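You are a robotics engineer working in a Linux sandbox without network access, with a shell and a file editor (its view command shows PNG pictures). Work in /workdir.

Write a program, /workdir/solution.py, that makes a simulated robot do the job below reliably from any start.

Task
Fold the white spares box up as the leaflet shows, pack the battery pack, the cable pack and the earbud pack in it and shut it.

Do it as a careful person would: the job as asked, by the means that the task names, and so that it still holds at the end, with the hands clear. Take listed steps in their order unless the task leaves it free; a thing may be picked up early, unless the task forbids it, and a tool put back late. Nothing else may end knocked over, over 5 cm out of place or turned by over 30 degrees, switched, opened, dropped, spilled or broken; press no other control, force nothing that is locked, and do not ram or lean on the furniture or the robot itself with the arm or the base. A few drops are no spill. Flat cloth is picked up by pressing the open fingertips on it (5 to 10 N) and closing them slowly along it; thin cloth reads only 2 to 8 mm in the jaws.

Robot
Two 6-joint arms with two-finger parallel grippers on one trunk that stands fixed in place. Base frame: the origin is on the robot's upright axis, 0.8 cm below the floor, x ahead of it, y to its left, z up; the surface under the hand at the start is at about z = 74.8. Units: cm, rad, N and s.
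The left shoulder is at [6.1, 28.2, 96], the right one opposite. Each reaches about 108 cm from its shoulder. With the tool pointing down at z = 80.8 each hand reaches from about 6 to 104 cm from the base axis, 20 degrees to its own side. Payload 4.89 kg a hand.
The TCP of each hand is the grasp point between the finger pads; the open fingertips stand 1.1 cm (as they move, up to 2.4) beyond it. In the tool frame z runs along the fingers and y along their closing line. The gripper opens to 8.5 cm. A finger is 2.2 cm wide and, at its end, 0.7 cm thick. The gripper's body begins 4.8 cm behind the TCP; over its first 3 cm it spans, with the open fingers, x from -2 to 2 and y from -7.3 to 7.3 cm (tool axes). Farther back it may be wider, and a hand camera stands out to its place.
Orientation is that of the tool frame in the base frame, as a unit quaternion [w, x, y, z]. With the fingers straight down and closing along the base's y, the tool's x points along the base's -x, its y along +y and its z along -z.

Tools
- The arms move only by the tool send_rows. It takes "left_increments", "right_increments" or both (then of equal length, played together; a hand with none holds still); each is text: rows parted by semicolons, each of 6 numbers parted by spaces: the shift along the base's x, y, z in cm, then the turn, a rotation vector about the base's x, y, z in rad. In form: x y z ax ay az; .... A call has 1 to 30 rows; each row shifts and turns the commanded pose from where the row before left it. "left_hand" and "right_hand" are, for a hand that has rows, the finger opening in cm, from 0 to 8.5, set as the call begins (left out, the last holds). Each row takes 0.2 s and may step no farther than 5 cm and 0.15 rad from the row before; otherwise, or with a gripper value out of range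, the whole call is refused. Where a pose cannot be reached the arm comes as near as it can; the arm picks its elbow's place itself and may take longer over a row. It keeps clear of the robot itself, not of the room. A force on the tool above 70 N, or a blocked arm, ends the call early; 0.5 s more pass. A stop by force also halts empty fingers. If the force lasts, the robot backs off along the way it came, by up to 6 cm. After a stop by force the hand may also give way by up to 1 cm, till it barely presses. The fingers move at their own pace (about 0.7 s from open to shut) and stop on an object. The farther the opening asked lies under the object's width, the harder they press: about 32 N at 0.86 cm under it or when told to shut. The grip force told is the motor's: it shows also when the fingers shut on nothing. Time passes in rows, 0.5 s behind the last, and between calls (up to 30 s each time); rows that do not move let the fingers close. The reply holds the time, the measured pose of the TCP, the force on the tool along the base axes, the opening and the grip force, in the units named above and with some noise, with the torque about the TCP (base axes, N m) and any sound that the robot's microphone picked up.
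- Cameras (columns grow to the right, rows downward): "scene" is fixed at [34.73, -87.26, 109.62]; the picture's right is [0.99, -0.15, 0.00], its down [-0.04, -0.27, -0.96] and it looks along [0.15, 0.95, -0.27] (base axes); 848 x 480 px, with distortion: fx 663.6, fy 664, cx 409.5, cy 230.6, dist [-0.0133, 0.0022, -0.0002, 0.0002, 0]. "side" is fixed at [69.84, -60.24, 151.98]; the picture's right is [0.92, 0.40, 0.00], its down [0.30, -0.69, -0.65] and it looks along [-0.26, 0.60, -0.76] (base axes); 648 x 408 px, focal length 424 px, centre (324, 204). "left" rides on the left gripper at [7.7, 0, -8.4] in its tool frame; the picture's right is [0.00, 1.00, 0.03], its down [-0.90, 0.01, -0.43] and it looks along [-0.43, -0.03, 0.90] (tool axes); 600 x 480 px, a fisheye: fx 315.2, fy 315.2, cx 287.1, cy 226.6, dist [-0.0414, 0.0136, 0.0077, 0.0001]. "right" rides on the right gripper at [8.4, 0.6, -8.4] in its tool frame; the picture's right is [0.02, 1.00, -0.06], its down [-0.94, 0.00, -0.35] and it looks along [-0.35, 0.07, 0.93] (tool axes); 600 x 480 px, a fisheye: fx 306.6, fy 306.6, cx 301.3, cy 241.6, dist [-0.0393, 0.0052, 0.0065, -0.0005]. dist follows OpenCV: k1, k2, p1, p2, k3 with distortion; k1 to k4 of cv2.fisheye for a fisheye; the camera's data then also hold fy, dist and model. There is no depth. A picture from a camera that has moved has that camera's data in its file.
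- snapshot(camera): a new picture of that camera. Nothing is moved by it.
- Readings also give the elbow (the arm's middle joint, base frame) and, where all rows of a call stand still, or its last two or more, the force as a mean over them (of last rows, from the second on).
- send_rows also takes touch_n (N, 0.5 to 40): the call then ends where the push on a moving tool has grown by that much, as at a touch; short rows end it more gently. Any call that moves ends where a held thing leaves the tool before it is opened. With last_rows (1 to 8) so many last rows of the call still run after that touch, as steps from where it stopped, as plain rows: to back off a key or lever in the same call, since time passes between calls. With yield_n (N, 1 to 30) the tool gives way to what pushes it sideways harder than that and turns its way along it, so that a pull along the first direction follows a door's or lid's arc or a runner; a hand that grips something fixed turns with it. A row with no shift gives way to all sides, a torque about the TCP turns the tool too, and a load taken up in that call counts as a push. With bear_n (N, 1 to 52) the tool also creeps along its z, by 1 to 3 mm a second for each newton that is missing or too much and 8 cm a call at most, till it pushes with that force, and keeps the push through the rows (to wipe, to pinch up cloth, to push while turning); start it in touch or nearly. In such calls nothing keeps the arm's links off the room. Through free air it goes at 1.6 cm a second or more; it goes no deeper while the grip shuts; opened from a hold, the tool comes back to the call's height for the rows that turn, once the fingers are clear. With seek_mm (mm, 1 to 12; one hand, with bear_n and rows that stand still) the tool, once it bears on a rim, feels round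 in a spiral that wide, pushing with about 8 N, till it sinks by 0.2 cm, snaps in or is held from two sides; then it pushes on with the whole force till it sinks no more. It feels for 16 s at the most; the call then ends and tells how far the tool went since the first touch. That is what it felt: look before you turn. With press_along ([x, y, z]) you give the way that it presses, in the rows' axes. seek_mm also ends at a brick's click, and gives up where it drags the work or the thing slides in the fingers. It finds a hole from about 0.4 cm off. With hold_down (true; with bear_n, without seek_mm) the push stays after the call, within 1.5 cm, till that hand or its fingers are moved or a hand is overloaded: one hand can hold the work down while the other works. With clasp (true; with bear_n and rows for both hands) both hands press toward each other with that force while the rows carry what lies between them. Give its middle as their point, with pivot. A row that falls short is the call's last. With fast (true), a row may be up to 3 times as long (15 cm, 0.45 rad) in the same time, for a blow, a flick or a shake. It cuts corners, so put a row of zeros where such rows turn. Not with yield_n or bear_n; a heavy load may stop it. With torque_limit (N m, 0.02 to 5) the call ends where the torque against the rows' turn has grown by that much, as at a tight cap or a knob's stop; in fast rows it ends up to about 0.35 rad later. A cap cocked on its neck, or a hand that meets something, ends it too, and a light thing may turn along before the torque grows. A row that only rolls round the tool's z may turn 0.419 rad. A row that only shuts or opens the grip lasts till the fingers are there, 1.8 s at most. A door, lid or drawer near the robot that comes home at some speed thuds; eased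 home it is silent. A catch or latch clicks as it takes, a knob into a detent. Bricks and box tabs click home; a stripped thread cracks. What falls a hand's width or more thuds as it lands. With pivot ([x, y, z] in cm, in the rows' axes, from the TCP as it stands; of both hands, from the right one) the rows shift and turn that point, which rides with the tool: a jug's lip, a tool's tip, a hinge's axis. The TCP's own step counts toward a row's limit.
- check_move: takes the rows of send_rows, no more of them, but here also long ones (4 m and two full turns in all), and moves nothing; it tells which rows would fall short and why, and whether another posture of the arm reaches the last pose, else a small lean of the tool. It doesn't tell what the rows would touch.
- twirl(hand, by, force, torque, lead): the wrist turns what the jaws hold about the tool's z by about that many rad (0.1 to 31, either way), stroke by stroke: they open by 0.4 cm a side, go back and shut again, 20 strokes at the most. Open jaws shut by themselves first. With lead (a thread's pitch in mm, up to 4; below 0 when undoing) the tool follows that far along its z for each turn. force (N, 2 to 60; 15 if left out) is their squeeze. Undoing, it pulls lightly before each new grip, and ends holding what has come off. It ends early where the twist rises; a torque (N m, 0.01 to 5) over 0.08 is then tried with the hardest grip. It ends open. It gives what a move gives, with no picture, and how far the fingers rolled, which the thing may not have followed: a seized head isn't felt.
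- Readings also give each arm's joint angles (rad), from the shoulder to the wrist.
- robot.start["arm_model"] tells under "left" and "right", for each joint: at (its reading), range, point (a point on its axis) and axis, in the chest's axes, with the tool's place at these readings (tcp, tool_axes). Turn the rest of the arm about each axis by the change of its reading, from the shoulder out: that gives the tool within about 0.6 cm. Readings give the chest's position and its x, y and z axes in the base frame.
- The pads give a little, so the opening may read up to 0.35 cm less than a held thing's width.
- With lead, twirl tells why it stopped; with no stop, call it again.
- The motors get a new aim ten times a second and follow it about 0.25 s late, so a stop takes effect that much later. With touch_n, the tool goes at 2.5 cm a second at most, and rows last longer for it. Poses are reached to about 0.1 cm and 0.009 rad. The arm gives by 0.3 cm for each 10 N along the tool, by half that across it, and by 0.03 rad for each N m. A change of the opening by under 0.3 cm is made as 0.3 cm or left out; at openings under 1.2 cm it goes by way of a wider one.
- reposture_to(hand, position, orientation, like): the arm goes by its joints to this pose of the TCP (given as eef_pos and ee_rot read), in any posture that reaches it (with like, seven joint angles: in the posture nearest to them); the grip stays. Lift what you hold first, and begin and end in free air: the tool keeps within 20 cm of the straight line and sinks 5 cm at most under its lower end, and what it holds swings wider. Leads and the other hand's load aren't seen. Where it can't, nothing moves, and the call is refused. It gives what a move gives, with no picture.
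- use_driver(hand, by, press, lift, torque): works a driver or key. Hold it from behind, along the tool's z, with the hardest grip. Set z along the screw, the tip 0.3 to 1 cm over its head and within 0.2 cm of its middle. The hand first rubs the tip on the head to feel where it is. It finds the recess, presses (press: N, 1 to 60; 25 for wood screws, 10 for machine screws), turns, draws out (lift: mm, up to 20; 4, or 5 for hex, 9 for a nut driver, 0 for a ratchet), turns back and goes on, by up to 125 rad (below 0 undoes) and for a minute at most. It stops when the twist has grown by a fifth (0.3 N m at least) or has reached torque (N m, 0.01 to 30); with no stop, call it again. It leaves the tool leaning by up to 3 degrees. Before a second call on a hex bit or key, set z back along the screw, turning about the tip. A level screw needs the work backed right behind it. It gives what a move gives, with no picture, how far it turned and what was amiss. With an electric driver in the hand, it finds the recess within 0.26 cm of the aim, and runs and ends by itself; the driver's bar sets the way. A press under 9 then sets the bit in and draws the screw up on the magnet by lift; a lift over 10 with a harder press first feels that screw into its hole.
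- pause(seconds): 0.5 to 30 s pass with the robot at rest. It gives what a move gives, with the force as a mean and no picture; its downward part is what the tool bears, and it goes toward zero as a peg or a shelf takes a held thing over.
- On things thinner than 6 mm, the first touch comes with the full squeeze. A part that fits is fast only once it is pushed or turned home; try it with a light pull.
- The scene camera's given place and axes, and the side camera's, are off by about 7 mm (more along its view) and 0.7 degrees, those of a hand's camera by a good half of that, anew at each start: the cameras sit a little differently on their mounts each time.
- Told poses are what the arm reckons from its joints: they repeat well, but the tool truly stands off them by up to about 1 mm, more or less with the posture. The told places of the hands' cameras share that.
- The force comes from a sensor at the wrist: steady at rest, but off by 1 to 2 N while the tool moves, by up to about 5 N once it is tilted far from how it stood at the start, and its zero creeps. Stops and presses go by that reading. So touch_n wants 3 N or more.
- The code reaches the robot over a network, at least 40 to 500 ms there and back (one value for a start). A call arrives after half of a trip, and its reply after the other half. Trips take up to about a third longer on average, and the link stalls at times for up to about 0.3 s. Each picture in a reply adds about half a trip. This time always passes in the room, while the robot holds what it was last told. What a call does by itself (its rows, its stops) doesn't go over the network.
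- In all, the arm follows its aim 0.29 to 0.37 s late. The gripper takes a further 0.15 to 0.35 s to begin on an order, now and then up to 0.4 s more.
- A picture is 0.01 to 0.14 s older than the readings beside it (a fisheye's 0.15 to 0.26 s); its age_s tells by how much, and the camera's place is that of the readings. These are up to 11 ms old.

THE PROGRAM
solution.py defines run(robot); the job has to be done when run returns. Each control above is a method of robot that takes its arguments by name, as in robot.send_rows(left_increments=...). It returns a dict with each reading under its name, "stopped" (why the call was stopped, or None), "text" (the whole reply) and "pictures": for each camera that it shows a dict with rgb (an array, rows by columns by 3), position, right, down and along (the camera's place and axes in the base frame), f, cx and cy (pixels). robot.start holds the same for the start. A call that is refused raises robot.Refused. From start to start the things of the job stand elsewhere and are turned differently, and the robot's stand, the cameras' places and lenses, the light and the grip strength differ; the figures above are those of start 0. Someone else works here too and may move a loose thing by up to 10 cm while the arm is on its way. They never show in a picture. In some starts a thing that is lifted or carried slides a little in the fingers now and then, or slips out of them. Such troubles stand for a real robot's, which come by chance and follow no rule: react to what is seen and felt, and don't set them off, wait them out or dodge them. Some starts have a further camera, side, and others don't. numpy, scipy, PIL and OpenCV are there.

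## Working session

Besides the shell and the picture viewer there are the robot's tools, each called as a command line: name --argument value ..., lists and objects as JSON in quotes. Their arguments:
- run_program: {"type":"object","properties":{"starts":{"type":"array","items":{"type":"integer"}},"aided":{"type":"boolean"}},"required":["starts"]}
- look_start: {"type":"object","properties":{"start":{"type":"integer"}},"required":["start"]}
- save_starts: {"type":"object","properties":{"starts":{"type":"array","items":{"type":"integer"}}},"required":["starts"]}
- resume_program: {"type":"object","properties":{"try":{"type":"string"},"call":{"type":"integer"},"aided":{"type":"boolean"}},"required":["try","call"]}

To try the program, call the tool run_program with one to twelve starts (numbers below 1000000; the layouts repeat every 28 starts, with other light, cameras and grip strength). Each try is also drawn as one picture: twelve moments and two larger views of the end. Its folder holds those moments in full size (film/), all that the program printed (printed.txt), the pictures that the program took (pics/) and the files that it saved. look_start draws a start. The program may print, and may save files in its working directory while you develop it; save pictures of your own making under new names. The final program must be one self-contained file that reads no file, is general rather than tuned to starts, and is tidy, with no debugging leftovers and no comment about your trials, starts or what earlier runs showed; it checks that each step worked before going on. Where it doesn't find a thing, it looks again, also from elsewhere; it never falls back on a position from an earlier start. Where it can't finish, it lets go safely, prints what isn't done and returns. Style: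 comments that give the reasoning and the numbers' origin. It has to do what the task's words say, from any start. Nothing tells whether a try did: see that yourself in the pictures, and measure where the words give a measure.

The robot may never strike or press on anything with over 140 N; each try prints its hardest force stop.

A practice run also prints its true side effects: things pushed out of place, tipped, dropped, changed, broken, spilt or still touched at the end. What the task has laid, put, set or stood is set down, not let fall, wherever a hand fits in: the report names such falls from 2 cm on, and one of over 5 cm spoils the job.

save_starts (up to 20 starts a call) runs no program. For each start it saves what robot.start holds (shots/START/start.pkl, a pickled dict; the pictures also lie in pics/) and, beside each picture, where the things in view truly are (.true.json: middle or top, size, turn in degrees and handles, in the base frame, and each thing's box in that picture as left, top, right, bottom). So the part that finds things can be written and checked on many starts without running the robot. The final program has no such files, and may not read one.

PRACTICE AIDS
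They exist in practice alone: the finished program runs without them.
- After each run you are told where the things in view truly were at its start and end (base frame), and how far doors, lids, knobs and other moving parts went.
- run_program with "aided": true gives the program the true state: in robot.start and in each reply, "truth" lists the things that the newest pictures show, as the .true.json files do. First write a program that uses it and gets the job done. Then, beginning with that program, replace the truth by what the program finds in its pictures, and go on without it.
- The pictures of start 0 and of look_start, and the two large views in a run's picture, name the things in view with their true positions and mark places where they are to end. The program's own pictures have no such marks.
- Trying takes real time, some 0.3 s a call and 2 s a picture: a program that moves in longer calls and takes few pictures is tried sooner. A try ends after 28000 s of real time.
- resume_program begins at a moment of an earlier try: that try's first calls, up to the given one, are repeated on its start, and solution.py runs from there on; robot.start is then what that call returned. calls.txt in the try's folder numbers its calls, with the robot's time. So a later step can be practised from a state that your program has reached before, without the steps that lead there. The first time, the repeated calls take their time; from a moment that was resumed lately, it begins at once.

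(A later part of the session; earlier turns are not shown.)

run_program --starts '[1,5,10]' --aided true

```text
start 1: the program ran to its end; ended at 797 s after 406 calls; force stops 0; side effects: none; picture: runs/033_start1/film.png
truly, at the start (base frame, cm): white spares box middle [51.2, -7.8, 73.4], turned -109.0 degrees; battery pack middle [52.5, 19.5, 74.1], turned 6.0 degrees; white spares box inside top [51.4, -7.9, 73.6], turned -109.0 degrees; cable pack middle [68.6, 30.0, 74.0], turned 137.0 degrees; earbud pack middle [63.6, -33.2, 74.1], turned -179.0 degrees; white spares box left front ear middle [47.8, 6.1, 73.4], turned to 0.0 degrees (shut 90.0, open 0.0); white spares box right lid wing middle [61.8, -23.1, 73.4], turned to 0.0 degrees (shut 90.0, open 0.0); white spares box left side middle [55.1, 3.7, 73.4], turned to 0.0 degrees (shut 90.0, open 0.0); white spares box right back ear middle [54.5, -21.7, 73.4], turned to 0.0 degrees (shut 90.0, open 0.0); white spares box lid middle [65.2, -12.6, 73.4], turned to -0.0 degrees (shut 90.0, open 0.0); white spares box back wall middle [58.4, -10.3, 73.4], turned to -0.0 degrees (shut 90.0, open 0.0); white spares box right side middle [47.3, -19.3, 73.4], turned to 0.0 degrees (shut 90.0, open 0.0); white spares box lid flap middle [71.5, -14.7, 73.4], turned to 0.0 degrees (shut 90.0, open 0.0); white spares box left back ear middle [62.3, 1.2, 73.4], turned to 0.0 degrees (shut 90.0, open 0.0); white spares box front wall middle [44.0, -5.3, 73.4], turned to -0.0 degrees (shut 90.0, open 0.0); white spares box wall top middle [41.8, -4.6, 73.4], turned to -0.0 degrees (shut 90.0, open 0.0)
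truly, at the end (base frame, cm): white spares box middle [53.1, -3.7, 73.4], turned -92.0 degrees; battery pack middle [53.7, 2.6, 74.4], turned 88.0 degrees; white spares box inside top [53.3, -3.7, 73.6], turned -92.0 degrees; cable pack middle [53.6, -3.5, 74.3], turned 88.0 degrees; earbud pack middle [53.3, -10.0, 74.4], turned -92.0 degrees; white spares box left lid wing middle [54.0, 5.8, 75.9], turned to 97.3 degrees (shut 90.0, open 0.0); white spares box right lid wing middle [53.2, -13.2, 75.9], turned to 97.2 degrees (shut 90.0, open 0.0); white spares box left side middle [53.5, 6.5, 75.4], turned to 89.9 degrees (shut 90.0, open 0.0); white spares box right side middle [52.7, -13.8, 75.4], turned to 90.1 degrees (shut 90.0, open 0.0); white spares box right back ear middle [58.2, -11.8, 75.4], turned to 89.3 degrees (shut 90.0, open 0.0); white spares box left back ear middle [58.8, 4.0, 75.4], turned to 89.3 degrees (shut 90.0, open 0.0); white spares box left front ear middle [48.1, 4.2, 75.4], turned to 89.5 degrees (shut 90.0, open 0.0); white spares box lid middle [53.8, -3.7, 77.3], turned to 93.8 degrees (shut 90.0, open 0.0); white spares box right front ear middle [47.5, -11.2, 75.4], turned to 89.5 degrees (shut 90.0, open 0.0); white spares box back wall middle [58.9, -3.9, 75.4], turned to 86.8 degrees (shut 90.0, open 0.0); white spares box wall top middle [47.8, -3.5, 77.4], turned to 88.6 degrees (shut 90.0, open 0.0)
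truly, parts that move: white spares box left front ear turns from 90 (shut) to 0 (open) degrees: 0 at the start, -78.9 to 157.8 on the way, 89.5 at the end; white spares box right lid wing turns from 90 (shut) to 0 (open) degrees: 0 at the start, 0 to 172 on the way, 97.2 at the end; white spares box left side turns from 90 (shut) to 0 (open) degrees: 0 at the start, 0 to 161.1 on the way, 89.9 at the end; white spares box right back ear turns from 90 (shut) to 0 (open) degrees: 0 at the start, -78.9 to 169.6 on the way, 89.3 at the end; white spares box lid turns from 90 (shut) to 0 (open) degrees: -0 at the start, -0.5 to 93.8 on the way, 93.8 at the end; white spares box back wall turns from 90 (shut) to 0 (open) degrees: -0 at the start, -0.7 to 91 on the way, 86.8 at the end; white spares box right side turns from 90 (shut) to 0 (open) degrees: 0 at the start, 0 to 161 on the way, 90.1 at the end; white spares box lid flap turns from 90 (shut) to 0 (open) degrees: 0 at the start, 0 to 102.1 on the way, 85.4 at the end

start 5: the program ran to its end; ended at 372 s after 183 calls; force stops 0; side effects: order box is still touched; picture: runs/033_start5/film.png
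truly, at the start (base frame, cm): white spares box middle [38.8, 21.9, 74.4], turned -78.0 degrees; battery pack middle [41.5, 45.0, 75.0], turned -172.0 degrees; white spares box inside top [39.0, 21.9, 74.5], turned -78.0 degrees; cable pack middle [43.8, -31.4, 75.1], turned -137.0 degrees; earbud pack middle [50.0, 40.6, 75.1], turned -168.0 degrees; white spares box right back ear middle [48.6, 11.6, 74.4], turned to 0.0 degrees (shut 90.0, open 0.0); white spares box right side middle [41.3, 10.0, 74.4], turned to 0.0 degrees (shut 90.0, open 0.0); white spares box right lid wing middle [55.7, 14.0, 74.4], turned to 0.0 degrees (shut 90.0, open 0.0); white spares box right front ear middle [33.7, 8.5, 74.4], turned to 0.0 degrees (shut 90.0, open 0.0); white spares box left back ear middle [43.8, 35.2, 74.4], turned to 0.0 degrees (shut 90.0, open 0.0); leaflet middle [73.8, -2.5, 87.5], turned -100.0 degrees; white spares box left side middle [36.4, 33.7, 74.4], turned to 0.0 degrees (shut 90.0, open 0.0); white spares box back wall middle [46.3, 23.4, 74.4], turned to -0.0 degrees (shut 90.0, open 0.0); white spares box left lid wing middle [51.2, 35.8, 74.4], turned to 0.0 degrees (shut 90.0, open 0.0); white spares box lid middle [53.2, 24.8, 74.4], turned to -0.0 degrees (shut 90.0, open 0.0); white spares box front wall middle [31.3, 20.3, 74.4], turned to -0.0 degrees (shut 90.0, open 0.0)
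truly, at the end (base frame, cm): white spares box middle [41.2, 11.7, 74.4], turned -101.0 degrees; battery pack middle [41.5, 45.0, 75.0], turned -172.0 degrees; white spares box inside top [41.4, 11.7, 74.5], turned -101.0 degrees; cable pack middle [43.8, -31.4, 75.1], turned -137.0 degrees; earbud pack middle [53.0, 45.9, 75.1], turned -168.0 degrees; white spares box left back ear middle [48.1, 18.7, 76.5], turned to 85.8 degrees (shut 90.0, open 0.0); white spares box left side middle [43.1, 21.9, 76.3], turned to 83.4 degrees (shut 90.0, open 0.0); white spares box left front ear middle [37.1, 20.6, 76.6], turned to 80.1 degrees (shut 90.0, open 0.0); white spares box inner wall middle [29.4, 13.9, 75.0], turned to -1.3 degrees (shut 90.0, open 0.0); white spares box back wall middle [48.7, 10.3, 74.4], turned to 0.0 degrees (shut 90.0, open 0.0); white spares box wall top middle [31.5, 13.5, 74.5], turned to 14.7 degrees (shut 90.0, open 0.0); white spares box front wall middle [33.7, 13.1, 74.4], turned to -0.0 degrees (shut 90.0, open 0.0); white spares box right front ear middle [34.1, 4.9, 76.5], turned to 80.1 degrees (shut 90.0, open 0.0); white spares box right back ear middle [45.1, 2.7, 76.5], turned to 87.3 degrees (shut 90.0, open 0.0); white spares box lid middle [55.7, 9.0, 74.4], turned to -0.0 degrees (shut 90.0, open 0.0); white spares box left lid wing middle [58.0, 19.8, 74.4], turned to 0.0 degrees (shut 90.0, open 0.0)
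truly, parts that move: white spares box right back ear turns from 90 (shut) to 0 (open) degrees: 0 at the start, -78.9 to 168.7 on the way, 87.3 at the end; white spares box right side turns from 90 (shut) to 0 (open) degrees: 0 at the start, 0 to 160.9 on the way, 84.1 at the end; white spares box right lid wing turns from 90 (shut) to 0 (open) degrees: 0 at the start, 0 to 0 on the way, 0 at the end; white spares box right front ear turns from 90 (shut) to 0 (open) degrees: 0 at the start, -78.9 to 155.7 on the way, 80.1 at the end; white spares box left back ear turns from 90 (shut) to 0 (open) degrees: 0 at the start, -78.9 to 166.5 on the way, 85.8 at the end; white spares box left side turns from 90 (shut) to 0 (open) degrees: 0 at the start, 0 to 161.1 on the way, 83.4 at the end; white spares box back wall turns from 90 (shut) to 0 (open) degrees: -0 at the start, -0 to -0 on the way, 0 at the end; white spares box left lid wing turns from 90 (shut) to 0 (open) degrees: 0 at the start, 0 to 0 on the way, 0 at the end
FAILED a panel would not lift

start 10: the program ran to its end; ended at 1044 s after 472 calls; force stops 0; side effects: none; picture: runs/033_start10/film.png
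truly, at the start (base frame, cm): white spares box middle [77.4, -3.5, 74.0], turned 87.0 degrees; battery pack middle [67.4, 22.6, 74.6], turned -123.0 degrees; white spares box inside top [77.2, -3.5, 74.1], turned 87.0 degrees; cable pack middle [87.7, 22.8, 74.6], turned 126.0 degrees; earbud pack middle [72.1, -27.2, 74.6], turned 114.0 degrees; white spares box left back ear middle [69.3, -15.2, 74.0], turned to 0.0 degrees (shut 90.0, open 0.0); white spares box left side middle [76.9, -15.6, 74.0], turned to 0.0 degrees (shut 90.0, open 0.0); white spares box left lid wing middle [62.0, -13.9, 74.0], turned to 0.0 degrees (shut 90.0, open 0.0); white spares box right back ear middle [70.4, 8.9, 74.0], turned to 0.0 degrees (shut 90.0, open 0.0); white spares box left front ear middle [84.6, -15.9, 74.0], turned to 0.0 degrees (shut 90.0, open 0.0); white spares box right side middle [78.0, 8.6, 74.0], turned to 0.0 degrees (shut 90.0, open 0.0); white spares box right lid wing middle [63.0, 8.3, 74.0], turned to 0.0 degrees (shut 90.0, open 0.0); white spares box right front ear middle [85.7, 8.2, 74.0], turned to 0.0 degrees (shut 90.0, open 0.0); white spares box back wall middle [69.8, -3.2, 74.0], turned to -0.0 degrees (shut 90.0, open 0.0); white spares box lid middle [62.7, -2.8, 74.0], turned to -0.0 degrees (shut 90.0, open 0.0); white spares box lid flap middle [56.0, -2.5, 74.0], turned to 0.0 degrees (shut 90.0, open 0.0)
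truly, at the end (base frame, cm): white spares box middle [61.2, -0.2, 74.0], turned -102.0 degrees; white spares box inside top [61.4, -0.3, 74.1], turned -102.0 degrees; cable pack middle [61.4, 0.0, 74.9], turned 80.0 degrees; earbud pack middle [60.2, -6.3, 74.9], turned 78.0 degrees; white spares box left lid wing middle [63.7, 8.9, 76.5], turned to 99.2 degrees (shut 90.0, open 0.0); white spares box left side middle [63.4, 9.7, 75.9], turned to 90.4 degrees (shut 90.0, open 0.0); white spares box right lid wing middle [59.7, -9.6, 76.5], turned to 99.3 degrees (shut 90.0, open 0.0); white spares box left back ear middle [68.1, 6.4, 75.9], turned to 89.3 degrees (shut 90.0, open 0.0); white spares box right side middle [59.1, -10.2, 75.9], turned to 90.4 degrees (shut 90.0, open 0.0); white spares box left front ear middle [57.6, 8.4, 75.9], turned to 89.5 degrees (shut 90.0, open 0.0); white spares box lid middle [61.9, -0.4, 77.9], turned to 93.2 degrees (shut 90.0, open 0.0); white spares box wall top middle [56.0, 0.9, 77.9], turned to 88.8 degrees (shut 90.0, open 0.0); white spares box back wall middle [66.9, -1.5, 75.9], turned to 86.8 degrees (shut 90.0, open 0.0); white spares box right front ear middle [54.4, -6.7, 75.9], turned to 89.5 degrees (shut 90.0, open 0.0); white spares box lid flap middle [56.8, 0.7, 76.3], turned to 86.0 degrees (shut 90.0, open 0.0); white spares box inner wall middle [56.4, 0.8, 76.0], turned to 90.2 degrees (shut 90.0, open 0.0)
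truly, parts that move: white spares box left back ear turns from 90 (shut) to 0 (open) degrees: 0 at the start, -78.6 to 167 on the way, 89.3 at the end; white spares box left side turns from 90 (shut) to 0 (open) degrees: 0 at the start, 0 to 160.7 on the way, 90.4 at the end; white spares box left lid wing turns from 90 (shut) to 0 (open) degrees: 0 at the start, 0 to 172 on the way, 99.2 at the end; white spares box right back ear turns from 90 (shut) to 0 (open) degrees: 0 at the start, -78.9 to 171.5 on the way, 89.3 at the end; white spares box left front ear turns from 90 (shut) to 0 (open) degrees: 0 at the start, -78.6 to 155.2 on the way, 89.5 at the end; white spares box right side turns from 90 (shut) to 0 (open) degrees: 0 at the start, 0 to 160.9 on the way, 90.4 at the end; white spares box right lid wing turns from 90 (shut) to 0 (open) degrees: 0 at the start, 0 to 172 on the way, 99.3 at the end; white spares box right front ear turns from 90 (shut) to 0 (open) degrees: 0 at the start, -78.9 to 157.1 on the way, 89.5 at the end
```

```bash
cd /workdir; cat > sm <<'E'
#!/bin/sh
# sm NNN [n]: short summary of a batch: goals, last finished step, last n lines
for d in runs/$1*; do echo "# $d: $(grep -E '^==' $d/log.txt | tail -1) $(grep -o 'goal.*lack [0-9. ]*' $d/log.txt | tr '\n' ' ')"; grep -q FAIL $d/log.txt && sed 's/O([^)]*) //' $d/log.txt | grep -v -E "hold|miss" | tail -${2:-3} | cut -c1-130; done; true
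E
chmod +x sm; ./sm 033 8; grep -h -o "miss [0-9.]*" runs/033*/log.txt | sort | awk '{printf "%s ",$2}'
```

```text
# runs/033_start1: == 8 shut done, call 406, 796 s goal [54, -3, -95] lack 0.0 0.0   
# runs/033_start10: == 8 shut done, call 472, 1042 s goal [67, 0, -88] lack 0.0 8.9   goal [62, 0, -102] lack 1.1 1.1   
# runs/033_start5: == 2 fold_ears done, call 139, 282 s goal [41, 12, -102] lack 0.6 2.5   
157 peeled r(3.1,-10.9,3.4) F(0,0,0)  
162 bite r(2.8,-15.0,0.0) F(1,-8,3)  
170 bite r(3.0,-13.0,0.2) F(1,-2,3) box=0.0,0.1,0.0/-102/0 
171 peeled r(3.0,-10.9,3.5) F(1,-1,0) box=0.1,0.1,0.0/-102/0 
177 bite r(2.8,-14.9,0.0) F(1,-8,3)  
181 bite r(3.1,-14.7,0.0) F(5,-14,0) box=0.0,0.3,0.0/-101/0 
182 peeled r(3.0,-12.2,3.4) F(1,-1,0) wt=15 box=0.0,0.4,0.0/-101/0 
183 FAILED a panel would not lift  
0.15 0.15 0.15 0.15 0.15 0.16 0.16 0.16 0.16 0.16 0.17 0.17 0.17 0.17 0.17 0.17 0.17 0.18 0.18 0.18 0.18 0.18 0.19 0.20 0.20 0.21 0.22 0.23 0.25 0.31 0.49 0.49 
```

```bash
cd /workdir; ls; wc -l src/*.py solution.py; cat mk
```

```text
crop
geo.py
lg
ll
loc
loc2
mk
old
pics
runs
shots
sm
solution.py
src
start0
summ.py
v
    76 src/aid.py
    24 src/cam.py
   486 src/fold.py
    16 src/local.py
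    67 src/model.py
   198 src/motion.py
   234 src/place.py
    11 src/s1.py
   166 src/see.py
    28 src/shots.py
    15 src/show.py
   229 src/sim.py
    16 src/t1.py
    13 src/t2.py
    12 src/t3.py
   129 src/table.py
    51 src/x2_proven_lid.py
  1356 solution.py
  3127 total
#!/bin/sh
# mk [statefile] [LAST]: dev build (logs truth beside what it sees); with a state file it resumes after that step
cd /workdir; cat src/motion.py src/model.py src/see.py src/table.py src/place.py src/fold.py src/aid.py > solution.py
[ -n "$1" ] && python3 -c "
import sys,zlib,base64;print('import zlib,base64; STATE=zlib.decompress(base64.b64decode(%r))'%base64.b64encode(zlib.compress(open('$1','rb').read())))" >> solution.py
[ -n "$2" ] && echo "LAST=$2" >> solution.py; true
```

```bash
cd /workdir; cat src/motion.py
```

```text
import re

import cv2
import numpy as np
from scipy.optimize import least_squares
from scipy.spatial.transform import Rotation

X, Y, Z = np.eye(3)
HANDS = ("left", "right")
# The box is worked on with its front toward the robot, so each hand has its own side of it.
SIGN = {"left": -1, "right": 1}
OWN_SIDE = {"left": Y, "right": -Y}
OTHER = {"left": "right", "right": "left"}


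class Failed(Exception):
    """A step did not work and there is no safe way to go on with it."""


# ---------------------------------------------------------------- geometry

def vec(*parts):
    return np.array(parts, float)


def unit(v):
    return np.asarray(v, float) / np.linalg.norm(v)


def turn(axis, degrees):
    return Rotation.from_rotvec(unit(axis) * np.radians(degrees)).as_matrix()


def swing(start, toward, degrees):
    """The unit vector `start`, swung toward the perpendicular one `toward`."""
    return start * np.cos(np.radians(degrees)) + toward * np.sin(np.radians(degrees))


def tool_axes(along, camera_side):
    """Tool orientation with the fingers pointing `along` and the camera on that side."""
    z = unit(along)
    x = unit(camera_side - z * (camera_side @ z))
    return np.column_stack([x, np.cross(z, x), z])


def tip_length(opening):
    """How far the fingertips stand beyond the TCP: they ride on links 5.7 cm long."""
    return np.sqrt(5.715 ** 2 - (opening / 2 - 0.49) ** 2) - 3.304


TIP = vec(0, 0, tip_length(0))      # middle of the shut fingertips, in the tool frame
NAIL = TIP - 1.1 * X                # their edge on the side away from the camera


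def wrap(degrees):
    return (degrees + 180) % 360 - 180


def heading(direction):
    return np.degrees(np.arctan2(direction[1], direction[0]))


def from_shoulder(hand, position):
    """The level way from the arm's first, upright axis to that place."""
    return (position - 6 * X - 42 * OWN_SIDE[hand])[:2]


def wrist_roll(hand, position, camera_side):
    """The last joint's angle with the fingers down at that place. It ends at 169 degrees."""
    reach = from_shoulder(hand, position)
    offset = np.degrees(np.arcsin(min(1, 13.4 / np.linalg.norm(reach))))    # the wrist is cranked
    return wrap(heading(-camera_side) - heading(reach) + SIGN[hand] * offset)


# ---------------------------------------------------------------- the arms

def increments(*poses):
    rows = [np.r_[p - p0, Rotation.from_matrix(R @ R0.T).as_rotvec()] for (p0, R0), (p, R) in zip(poses, poses[1:])]
    return "; ".join(" ".join("%.5f" % number for number in row) for row in rows)


class Arms:
    """Keeps the commanded poses and turns lists of poses into rows."""

    MAX_TURN = 0.14                 # rad a row, just under the limit
    GIVE = 0.03                     # cm that the arm yields for each newton

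    def __init__(self, robot):
        self.robot = robot
        self.reply = robot.start
        self.aim = {h: self.pose(h) for h in HANDS}
        self.heard = ""
        self.bearing = set()
        self.correcting = False

    def pose(self, hand):
        rotation = Rotation.from_quat(np.roll(self.reply[hand + "_ee_rot"], -1))
        return np.array(self.reply[hand + "_eef_pos"], float), rotation.as_matrix()

    def force(self, hand):
        return np.array(self.reply[hand + "_ft_force"], float)

    def opening(self, hand):
        return self.reply[hand + "_opening"]

    def between(self, start, goals, step):
        """Poses of all hands from `start` to `goals`, in rows of at most `step` cm."""
        spans = {h: (p - start[h][0], Rotation.from_matrix(R @ start[h][1].T).as_rotvec())
                 for h, (p, R) in goals.items()}
        count = max(max(np.linalg.norm(d) / step, np.linalg.norm(a) / self.MAX_TURN)
                    for d, a in spans.values())
        count = max(1, int(np.ceil(count - 1e-6)))
        return [{h: (start[h][0] + d * k, Rotation.from_rotvec(a * k).as_matrix() @ start[h][1])
                 for h, (d, a) in spans.items()} for k in np.arange(1, count + 1) / count]

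    def follow(self, waypoints, step=4.0, grip=None, **options):
        """Go through waypoints ({hand: pose}). Tells whether an asked-for touch ended it."""
        rows, here = [], self.aim
        for goals in waypoints:
            rows += self.between(here, goals, step)
            here = goals
        for first in range(0, len(rows), 30):
            call = dict(options)
            chunk = rows[first:first + 30]
            before = dict(self.aim)
            for hand in chunk[0]:
                call[hand + "_increments"] = increments(self.aim[hand], *[row[hand] for row in chunk])
                self.aim[hand] = chunk[-1][hand]
                if grip is not None:
                    call[hand + "_hand"] = float(grip)
            self.reply = self.robot.send_rows(**call)
            self.heard += " ".join(line for line in self.reply["text"].split("\n")
                                   if "sound" in line or "heard" in line)
            why = self.reply["stopped"]
            if why and "as was asked" in why:
                # The command now lies on the line of travel, as far along as the tool got.
                for hand in chunk[0]:
                    (p0, R0), way = before[hand], self.aim[hand][0] - before[hand][0]
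                    way = way / max(np.linalg.norm(way), 1e-9)
                    self.aim[hand] = (p0 + way * ((self.pose(hand)[0] - p0) @ way), R0)
                return True
            if why:
                self.aim.update({hand: self.pose(hand) for hand in chunk[0]})
                if "left the tool" not in why:
                    raise Failed(why)
                # Card that gives way between the jaws reads like that too, so go on.
                row = first + int(re.search(r"row (\d+)", why).group(1)) - 1
                return self.follow(rows[row:], step * 1.01, grip, **options)
            if "out of reach" in self.reply["text"]:
                self.make_good(chunk[-1], 1.5)
        return False

    def make_good(self, goals, limit=None):
        """Rows that were stopped or fell short leave the command off its aim: take that anew."""
        self.reply = self.robot.pause(seconds=0.5)
        self.aim.update({hand: self.pose(hand) for hand in goals})
        if not self.correcting:
            self.correcting = True
            try:
                self.follow([goals], step=1)
            finally:
                self.correcting = False
        if limit and self.miss(goals) > limit:
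            raise Failed("a pose is out of the arm's reach")

    def miss(self, goals):
        return max(np.linalg.norm(self.pose(hand)[0] - goals[hand][0]) for hand in goals)

    def can_reach(self, hand, poses):
        reply = self.robot.check_move(**{hand + "_increments": increments(self.aim[hand], *poses)})
        return "fall short" not in reply["text"]

    def move(self, hand, *poses, **options):
        return self.follow([{hand: pose} for pose in poses], **options)

    def shift(self, hand, by, **options):
        p, R = self.aim[hand]
        return self.move(hand, (p + by, R), **options)

    def set_grip(self, hand, opening):
        self.shift(hand, 0 * Z, grip=opening)

    def touch(self, hand, by, newton=4, step=0.2):
        """Go by at most `by`, slowly, till something is felt."""
        return self.shift(hand, by, step=step, touch_n=newton)

    def bear(self, hand, newton):
        """Press down, and keep that up while the other hand works."""
        # A pressing arm bends outward; the slant keeps it from shoving the card away.
        self.move(hand, *[self.aim[hand]] * 5, bear_n=newton, hold_down=True, press_along=[-0.15, 0, -1])
        self.bearing.add(hand)

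    def ease(self, hand, by=2.2 * Z):
        """End that press. It crept by an untold way, so the aim is taken anew in free air."""
        if hand in self.bearing:
            self.bearing.discard(hand)
            self.shift(hand, by, step=1.2)
            self.aim[hand] = self.pose(hand)
```

```bash
cd /workdir; cat src/model.py src/see.py src/table.py
```

```text
# ---------------------------------------------------------------- the blank
# Box frame: the origin is the middle of the floor, half way through the card; x runs to the
# box's right, y toward its lid. All sizes were measured in rectified pictures of the flat blank.

HALF = 0.14                                     # half the card's thickness
SIDE_X, WING_X = 10.15, 9.7                     # creases that run along y
EAR_Y, WALL_Y, LID_Y, FLAP_Y = 5.32, 5.65, 9.57, 19.84      # creases that run along x
WALL_H, TOP_W, LID_D, LEAF_H = 3.92, 0.68, 10.27, 3.05      # panels, crease to far edge
MIDDLE = vec(0, 4.3, 0)                         # middle of the whole blank


def whole(right_half):
    return right_half + [(-x, y) for x, y in reversed(right_half)]


# name: (panel that it hangs on or None for the table, point of its crease, way out, outline)
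PANELS = {
    "floor": (None, WALL_Y * Y, -Y, whole([(10.15, -5.65), (10.15, 5.65)])),
    "front wall": ("floor", -WALL_Y * Y, -Y, whole([(10.2, -5.65), (10.2, -9.57)])),
    "wall top": ("front wall", -LID_Y * Y, -Y, whole([(9.86, -9.57), (9.86, -10.25)])),
    "inner wall": ("wall top", -10.25 * Y, -Y, whole([(9.86, -10.25), (9.59, -13.95), (7.5, -13.95),
                                                      (7.2, -14.27), (4.1, -14.27), (3.8, -13.95)])),
    "back wall": (None, WALL_Y * Y, Y, whole([(10.2, 5.65), (10.2, 9.57)])),
    "lid": ("back wall", LID_Y * Y, Y, whole([(9.7, 9.57), (9.7, 19.84)])),
    "flap": ("lid", FLAP_Y * Y, Y, whole([(9.22, 19.84), (8.04, 22.85)])),
}
for _side, _s in SIGN.items():
    for _name, _parent, _crease, _out, _outline in (
        ("side", "floor", _s * SIDE_X * X, _s * X,
         [(10.15, -5.35), (14.07, -5.35), (14.07, 5.35), (10.15, 5.35)]),
        ("front ear", _side + " side", -EAR_Y * Y, -Y,
         [(10.48, -5.32), (13.87, -5.32), (13.87, -8.5), (12.88, -10.38), (10.48, -10.38)]),
        ("back ear", _side + " side", EAR_Y * Y, Y,
         [(10.48, 5.32), (13.87, 5.32), (13.87, 7.95), (12.88, 9.9), (10.48, 9.9)]),
        ("wing", "lid", _s * WING_X * X, _s * X,
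         [(9.7, 10.17), (10.7, 10.54), (11.7, 11.55), (12.78, 13.43), (12.78, 17.93), (9.7, 19.06)]),
    ):
        PANELS[_side + " " + _name] = (_parent, _crease, _out, [(_s * x, y) for x, y in _outline])


def rim_points(outline, spacing=0.5):
    corners = np.array([(x, y, 0) for x, y in outline])
    return np.vstack([np.linspace(a, b, int(np.linalg.norm(b - a) / spacing) + 1, endpoint=False)
                      for a, b in zip(corners, np.roll(corners, -1, 0))])


RIMS = {name: rim_points(panel[3]) for name, panel in PANELS.items()}
OWNER = np.concatenate([[name] * len(rim) for name, rim in RIMS.items()])


def frame_of(box):
    """Origin and axes of the box frame. A box is a dict of x, y, z, yaw and its folds' angles."""
    return vec(box["x"], box["y"], box["z"]), turn(Z, box["yaw"])


def card_rims(box):
    """The rims of all panels in the base frame, on both faces of the card: 2 x points x 3."""
    frames, rims = {None: frame_of(box)}, []
    for name, (parent, crease, out, _) in PANELS.items():
        origin, axes = frames[parent]
        folded = axes @ turn(np.cross(out, Z), box[name]) if box.get(name) else axes
        frames[name] = (origin + (axes - folded) @ crease, folded)
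        middle = frames[name][0] + RIMS[name] @ folded.T
        rims.append([middle + HALF * folded[:, 2], middle - HALF * folded[:, 2]])
    return np.concatenate(rims, axis=1)


# ---------------------------------------------------------------- seeing

class View:
    """A picture of a hand's fisheye camera."""

    def __init__(self, hand, picture, tool, opening, mount):
        self.hand, self.picture, self.tool, self.opening = hand, picture, tool, opening
        self.mount = mount      # how the camera truly sits: shift (cm) and turn (degrees), own axes
        self.rgb = cv2.GaussianBlur(np.asarray(picture["rgb"], np.float32), (0, 0), 0.7)
        # White card is as bright in its weakest colour as in its strongest, in shade too; wood isn't.
        self.pale = self.rgb.min(axis=2) / (self.rgb.max(axis=2) + 10)
        self.logs = np.log(self.rgb + 8)        # differences of these don't depend on the light

    def project(self, points):
        c = self.picture
        ray = (points - c["position"]) @ np.array([c["right"], c["down"], c["along"]]).T - self.mount[:3]
        ray = ray @ Rotation.from_rotvec(np.radians(self.mount[3:])).as_matrix()
        across = np.hypot(ray[..., 0], ray[..., 1]) + 1e-9
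        angle = np.arctan2(across, ray[..., 2])
        scale = angle * np.polyval([*c["dist"][3::-1], 1], np.minimum(angle, 1.3) ** 2) / across
        return ray[..., :2] * scale[..., None] * (c["f"], c["fy"]) + (c["cx"] - 0.5, c["cy"] - 0.5)

    def shows(self, points):
        """Which points lie in the lit part of the picture and aren't behind the own fingers."""
        position, axes = self.tool
        eye, ray = (self.picture["position"] - position) @ axes, points - self.picture["position"]
        lit = ray @ self.picture["along"] > 0.6 * np.linalg.norm(ray, axis=-1)
        ray = ray @ axes
        # Where the line of sight crosses the plane of the fingers' near faces, in the tool frame:
        cross = eye + ray * ((1.1 - eye[0]) / np.minimum(ray[..., :1], -1e-6))
        hidden = ((cross[..., 2] < tip_length(self.opening) + 0.7)
                  & (abs(cross[..., 1]) > 0.36 * self.opening - 0.4)) | (cross[..., 2] < -4.5)
        pixel = self.project(points)
        return lit & ~hidden & (pixel > 4).all(-1) & (pixel < np.array(self.pale.shape[::-1]) - 5).all(-1)

    def sample(self, image, points):
        return pick(image, self.project(points))


def pick(image, pixels):
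    return cv2.remap(image, pixels.astype(np.float32), None, cv2.INTER_LINEAR)


class Grid:
    """A level square of points round a centre, on which pictures are laid out as maps."""

    def __init__(self, centre, reach, cell):
        steps = np.arange(-reach, reach + cell / 2, cell)
        self.cell, self.corner = cell, centre - reach * (X + Y)
        self.points = centre + steps[None, :, None] * X + steps[:, None, None] * Y

    def cells(self, points):
        return ((points - self.corner) / self.cell)[..., :2]

    def read(self, values, points):
        column, row = np.clip(np.round(self.cells(points)).astype(int), 0, len(values) - 1).T
        return values[row, column].T


def silhouette(pixels, shape):
    """The area that the panels cover, given their rims (as from card_rims) in pixels."""
    mask = np.zeros(shape, np.uint8)
    for name in PANELS:
        inner, outer = pixels[:, OWNER == name]
        for rim in (inner, (inner + outer) / 2, outer):
            cv2.fillPoly(mask, [np.round(rim * 16).astype(np.int32)], 1, shift=4)
    return mask


def search_box(view, box, reach, yaws):
    """Slide and turn the box's silhouette to where it is pale inside and not pale round it."""
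    origin, eye = frame_of(box)[0], view.picture["position"]
    ground, stencil = Grid(origin, reach + 30, 0.5), Grid(origin, 30, 0.5)
    pale = np.where(view.shows(ground.points), view.sample(view.pale, ground.points), np.float32(0.6))
    brush, found = cv2.getStructuringElement(cv2.MORPH_ELLIPSE, (7, 7)), []
    for yaw in yaws:
        rays = card_rims({**box, "yaw": yaw}) - eye
        mask = silhouette(stencil.cells(eye + rays * (origin[2] - eye[2]) / rays[..., 2:]),
                          stencil.points.shape[:2])
        inside, around = mask - cv2.erode(mask, brush), cv2.dilate(mask, brush) - mask
        template = (inside / inside.sum() - around / around.sum()).astype(np.float32)
        _, score, _, cell = cv2.minMaxLoc(cv2.matchTemplate(pale, template, cv2.TM_CCORR))
        x, y = origin[:2] + np.array(cell) * ground.cell - reach
        found.append((score, {**box, "x": x, "y": y, "yaw": yaw}))
    return max(found, key=lambda entry: entry[0])[1]


def outward_normals(rim):
    across = (np.roll(rim, -1, 0) - np.roll(rim, 1, 0))[:, ::-1] * (1, -1)
    across *= np.sign(np.sum(across * (rim - rim.mean(axis=0))))
    return across / (np.linalg.norm(across, axis=1, keepdims=True) + 1e-9)


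def find_edges(view, box, reach):
    """Look across the expected silhouette, `reach` pixels either way, for the card's true edge.

    Returns the rim points on the silhouette, their outward normals, the pixels where the edge
    was found, and whether it was clear there.
    """
    rims = card_rims(box)
    pixels = view.project(rims)
    normals = np.vstack([outward_normals(pixels[0, OWNER == name]) for name in PANELS])
    face, index = np.argmax((pixels * normals).sum(axis=2), axis=0), np.arange(len(OWNER))

    def across_edge(image, offsets):
        return pick(image, pixels[face, index, None] + normals[:, None] * np.array(offsets)[:, None])

    covered = across_edge(silhouette(pixels, view.pale.shape), [-3, 2, 4, 7]) > 0
    use = covered[:, 0] & ~covered[:, 1:].any(axis=1) & view.shows(rims[0])
    offsets = np.arange(-reach, reach + 0.1, 0.25)
    drop = across_edge(view.pale, offsets - 1.2) - across_edge(view.pale, offsets + 1.2)
    found = pixels[face, index] + normals * offsets[np.argmax(drop, axis=1), None]
    return (face[use], index[use]), normals[use], found[use], drop.max(axis=1)[use] > 0.06


def fit_box(views, box, loose, mounts=()):
    """Fit the box to its edges in the views.

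    `loose` tells for each entry of the box that may change by about how much. The given camera
    mounts are corrected as well, in place. Returns the box and the share of its silhouette that
    then lies on an edge.
    """
    # One more unknown takes up the blur, which makes all card look a little larger or smaller.
    expected = np.r_[[box.get(key, 0) for key in loose], 0, np.zeros(6 * len(mounts))]
    spread = np.r_[list(loose.values()), 1, np.full(6 * len(mounts), 0.4)]

    def adopt(values):
        for mount, part in zip(mounts, values[len(loose) + 1:].reshape(-1, 6)):
            mount[:] = part
        return {**box, **dict(zip(loose, values))}

    def misses(values, edges):
        rims = card_rims(adopt(values))
        return np.concatenate([np.where(clear, ((view.project(rims[which]) - found) * normals).sum(axis=1)
                                        + values[len(loose)], 9)
                               for view, (which, normals, found, clear) in zip(views, edges)])

    values = expected
    for reach in (14, 9, 5, 4):
        edges = [find_edges(view, adopt(values), reach) for view in views]
        values = least_squares(lambda v: np.r_[np.arctan(misses(v, edges) * 2 / reach) * reach / 2,
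                                               2 * (v - expected) / spread],
                               values, x_scale=spread, max_nfev=6).x
    return adopt(values), np.mean(np.r_[abs(misses(values, edges)) < 2, False])


def edge_contrast(views, box, names):
    """How clearly the pictures show edges where these panels' free edges would be, from 0 to 1."""
    rims, found = card_rims(box), [[0]]
    for name in names:
        _, crease, out, _ = PANELS[name]
        rim = rims[:, OWNER == name]
        free = (RIMS[name] - crease) @ out > 0.4
        for view in views:
            pixels = view.project(rim)
            across = 1.2 * outward_normals(pixels[0])
            change = np.linalg.norm(pick(view.logs, pixels + across) - pick(view.logs, pixels - across), axis=2)
            found.append(np.tanh(change / 0.3).mean(axis=0)[free & view.shows(rim[0])])
    return np.concatenate(found).mean()


def measure_fold(views, box, name, angles):
    """The angle at which a panel's edges are best seen. Cut edges are brown, so they show on card too."""
    return max(angles, key=lambda angle: edge_contrast(views, {**box, name: angle}, [name]))


PACK_HUES = {"battery pack": 138, "cable pack": 20, "earbud pack": 268}     # green, orange, purple
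PACK_H, PACK_WIDTHS, PACK_LENGTHS = 1.6, (3.8, 5.3), (4.9, 7.5)


def tint(logs):
    """Colour as a complex number: its angle is the hue, its size the saturation."""
    return logs @ np.exp(2j * np.pi * np.arange(3) / 3)


def disc(cells):
    return cv2.getStructuringElement(cv2.MORPH_ELLIPSE, (cells, cells))


def depth_in(mask, cell):
    """How far each cell lies inside the mask, in cm; below zero outside of it."""
    inside, outside = (cv2.distanceTransform(m.astype(np.uint8), cv2.DIST_L2, 5) for m in (mask, ~mask))
    return (inside - outside) * cell


def footprint(grid, box, eye=None):
    """The cells that the box covers, as seen from straight above or from that eye."""
    rims = card_rims(box)
    if eye is not None:
        rims = eye + (rims - eye) * (grid.corner[2] - eye[2]) / (rims - eye)[..., 2:]
    return silhouette(grid.cells(rims), grid.points.shape[:2]) > 0


class Table:
    """Where the table's top is free, and what stands in the way, from views of the flat blank."""

    def __init__(self, views, box):
        self.grid = grid = Grid(frame_of(box)[0] - HALF * Z, 64, 0.5)
        blank = depth_in(footprint(grid, box), grid.cell)
        tints = np.array([tint(view.sample(view.logs, grid.points)) for view in views])
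        shown = np.array([view.shows(grid.points) for view in views])
        self.white, self.wood = {}, {}
        for hand in HANDS:
            own = np.array([view.hand == hand for view in views])
            for colour, zone in ((self.white, blank > 1), (self.wood, (blank < -1.5) & (blank > -8))):
                seen = tints[own][shown[own] & zone]
                colour[hand] = np.median(seen.real) + 1j * np.median(seen.imag)
            tints[own] = (tints[own] - self.white[hand]) / (self.wood[hand] - self.white[hand])
        # Now card reads 0 and wood 1. Glare and lower furniture shift between views, so they vote.
        votes = (shown & (tints.real > 0.55) & (abs(tints.imag) < 0.25)).sum(axis=0)
        wood = cv2.morphologyEx(np.uint8(votes > np.maximum(1, 0.55 * shown.sum(axis=0))), cv2.MORPH_OPEN, disc(7))
        _, parts = cv2.connectedComponents(wood | (blank > -2))
        wood &= parts == parts[blank > 0][0]
        hull = cv2.fillConvexPoly(np.zeros_like(wood), cv2.convexHull(cv2.findNonZero(wood)), 1)
        # Closing gaps of 10 cm takes in the packs, but not the leaflet.
        top = cv2.morphologyEx(wood | (hull & (blank > -1)), cv2.MORPH_CLOSE, disc(21)) > 0
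        self.support = depth_in(top, grid.cell)
        # Card may hang over the near edge, as far as the robot's own bench, which ends at x = 15.
        before_edge = top.any(axis=1)[:, None] & (np.cumsum(top, axis=1) == 0) & (grid.points[..., 0] > 15)
        self.room = depth_in(top | before_edge, grid.cell)

    def support_at(self, points):
        return self.grid.read(self.support, points)

    def room_at(self, points):
        return self.grid.read(self.room, points)


def fit_pack(views, near):
    """The pack-sized rectangle with the clearest edges round `near`, a point on a pack's top.

    Returns a dict: its middle, the direction `across` it, width, length, and the contrast of
    its faintest edge.
    """
    steps = np.arange(-6, 6.01, 0.125)
    span = steps[None, :] - steps[:, None]

    def best_pair(middle, along, beside, sizes):
        low, high = 0, 0
        points = middle + steps[None, :, None] * along + steps[abs(steps) < 1.9, None, None] * beside
        for view in views:
            # Opening wipes out the lines of white print, which are under 1.5 cm high.
            plain = cv2.morphologyEx(view.sample(view.logs, points), cv2.MORPH_OPEN, disc(13))
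            profile = np.linalg.norm(np.gradient(plain.mean(axis=0), steps, axis=0), axis=1)
            # A face that is turned to the camera also shows its foot, nearer to the camera.
            eye = view.picture["position"] - middle
            foot = steps + (eye @ along - steps) * PACK_H / (eye[2] + PACK_H)
            low += np.sqrt(profile * np.interp(np.minimum(steps, foot), steps, profile)) / len(views)
            high += np.sqrt(profile * np.interp(np.maximum(steps, foot), steps, profile)) / len(views)
        pairs = np.outer(low, high) * (span > sizes[0]) * (span < sizes[1])
        i, j = np.unravel_index(np.argmax(pairs), pairs.shape)
        return along * (steps[i] + steps[j]) / 2, span[i, j], [low[i], high[j]]

    def rectangle(middle, yaw):
        across, along = swing(X, Y, yaw), swing(Y, -X, yaw)
        aside, width, sides = best_pair(middle, across, along, PACK_WIDTHS)
        ahead, length, ends = best_pair(middle + aside, along, across, PACK_LENGTHS)
        return dict(middle=middle + aside + ahead, yaw=yaw, across=across, width=width, length=length,
                    contrast=min(sides + ends), score=np.prod(sides + ends))

    pack = dict(middle=near, yaw=0)
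    for turns in (np.arange(0, 180, 10), np.arange(-8, 9, 2)):
        pack = max((rectangle(pack["middle"], pack["yaw"] + by) for by in turns), key=lambda p: p["score"])
    return pack


def find_packs(views, table, box):
    """The packs that lie on the table in these views, by name."""
    grid = Grid(table.grid.points.mean(axis=(0, 1)) + PACK_H * Z, 64, 0.5)
    signs, shown = [], []
    for view in views:
        # The orange pack can have much the wood's colour, so fine white print counts as well.
        logs = view.sample(view.logs, grid.points)
        signs.append(np.minimum(abs(tint(logs) - table.wood[view.hand]), 0.3)
                     + 2 * np.minimum(cv2.morphologyEx(logs[..., 1], cv2.MORPH_TOPHAT, disc(5)), 0.3))
        card = depth_in(footprint(grid, box, view.picture["position"]), grid.cell)
        shown.append(view.shows(grid.points) & (card < -0.8) & (table.support > 1))
    sign = np.ma.median(np.ma.array(signs, mask=~np.array(shown)), axis=0).filled(0)
    sign = cv2.blur(sign, (9, 9)) * (table.support > 2.5) * np.any(shown, axis=0)
    packs = {}
    for _ in range(8):
        peak = np.unravel_index(np.argmax(sign), sign.shape)
        if sign[peak] < 0.05:
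            break
        own = [view for view, seen in zip(views, shown) if seen[peak]]
        sign[np.linalg.norm(grid.points - grid.points[peak], axis=2) < 4.5] = 0
        pack = fit_pack(own, grid.points[peak])
        face = Grid(pack["middle"], 1.5, 0.25).points
        colour = np.mean([tint(view.sample(view.logs, face)).mean() - table.white[view.hand] for view in own])
        name = max(PACK_HUES, key=lambda n: np.cos(np.angle(colour) - np.radians(PACK_HUES[n])))
        if pack["contrast"] > 0.33 and pack["score"] > packs.get(name, {"score": 0})["score"]:
            packs[name] = pack
    return packs
```

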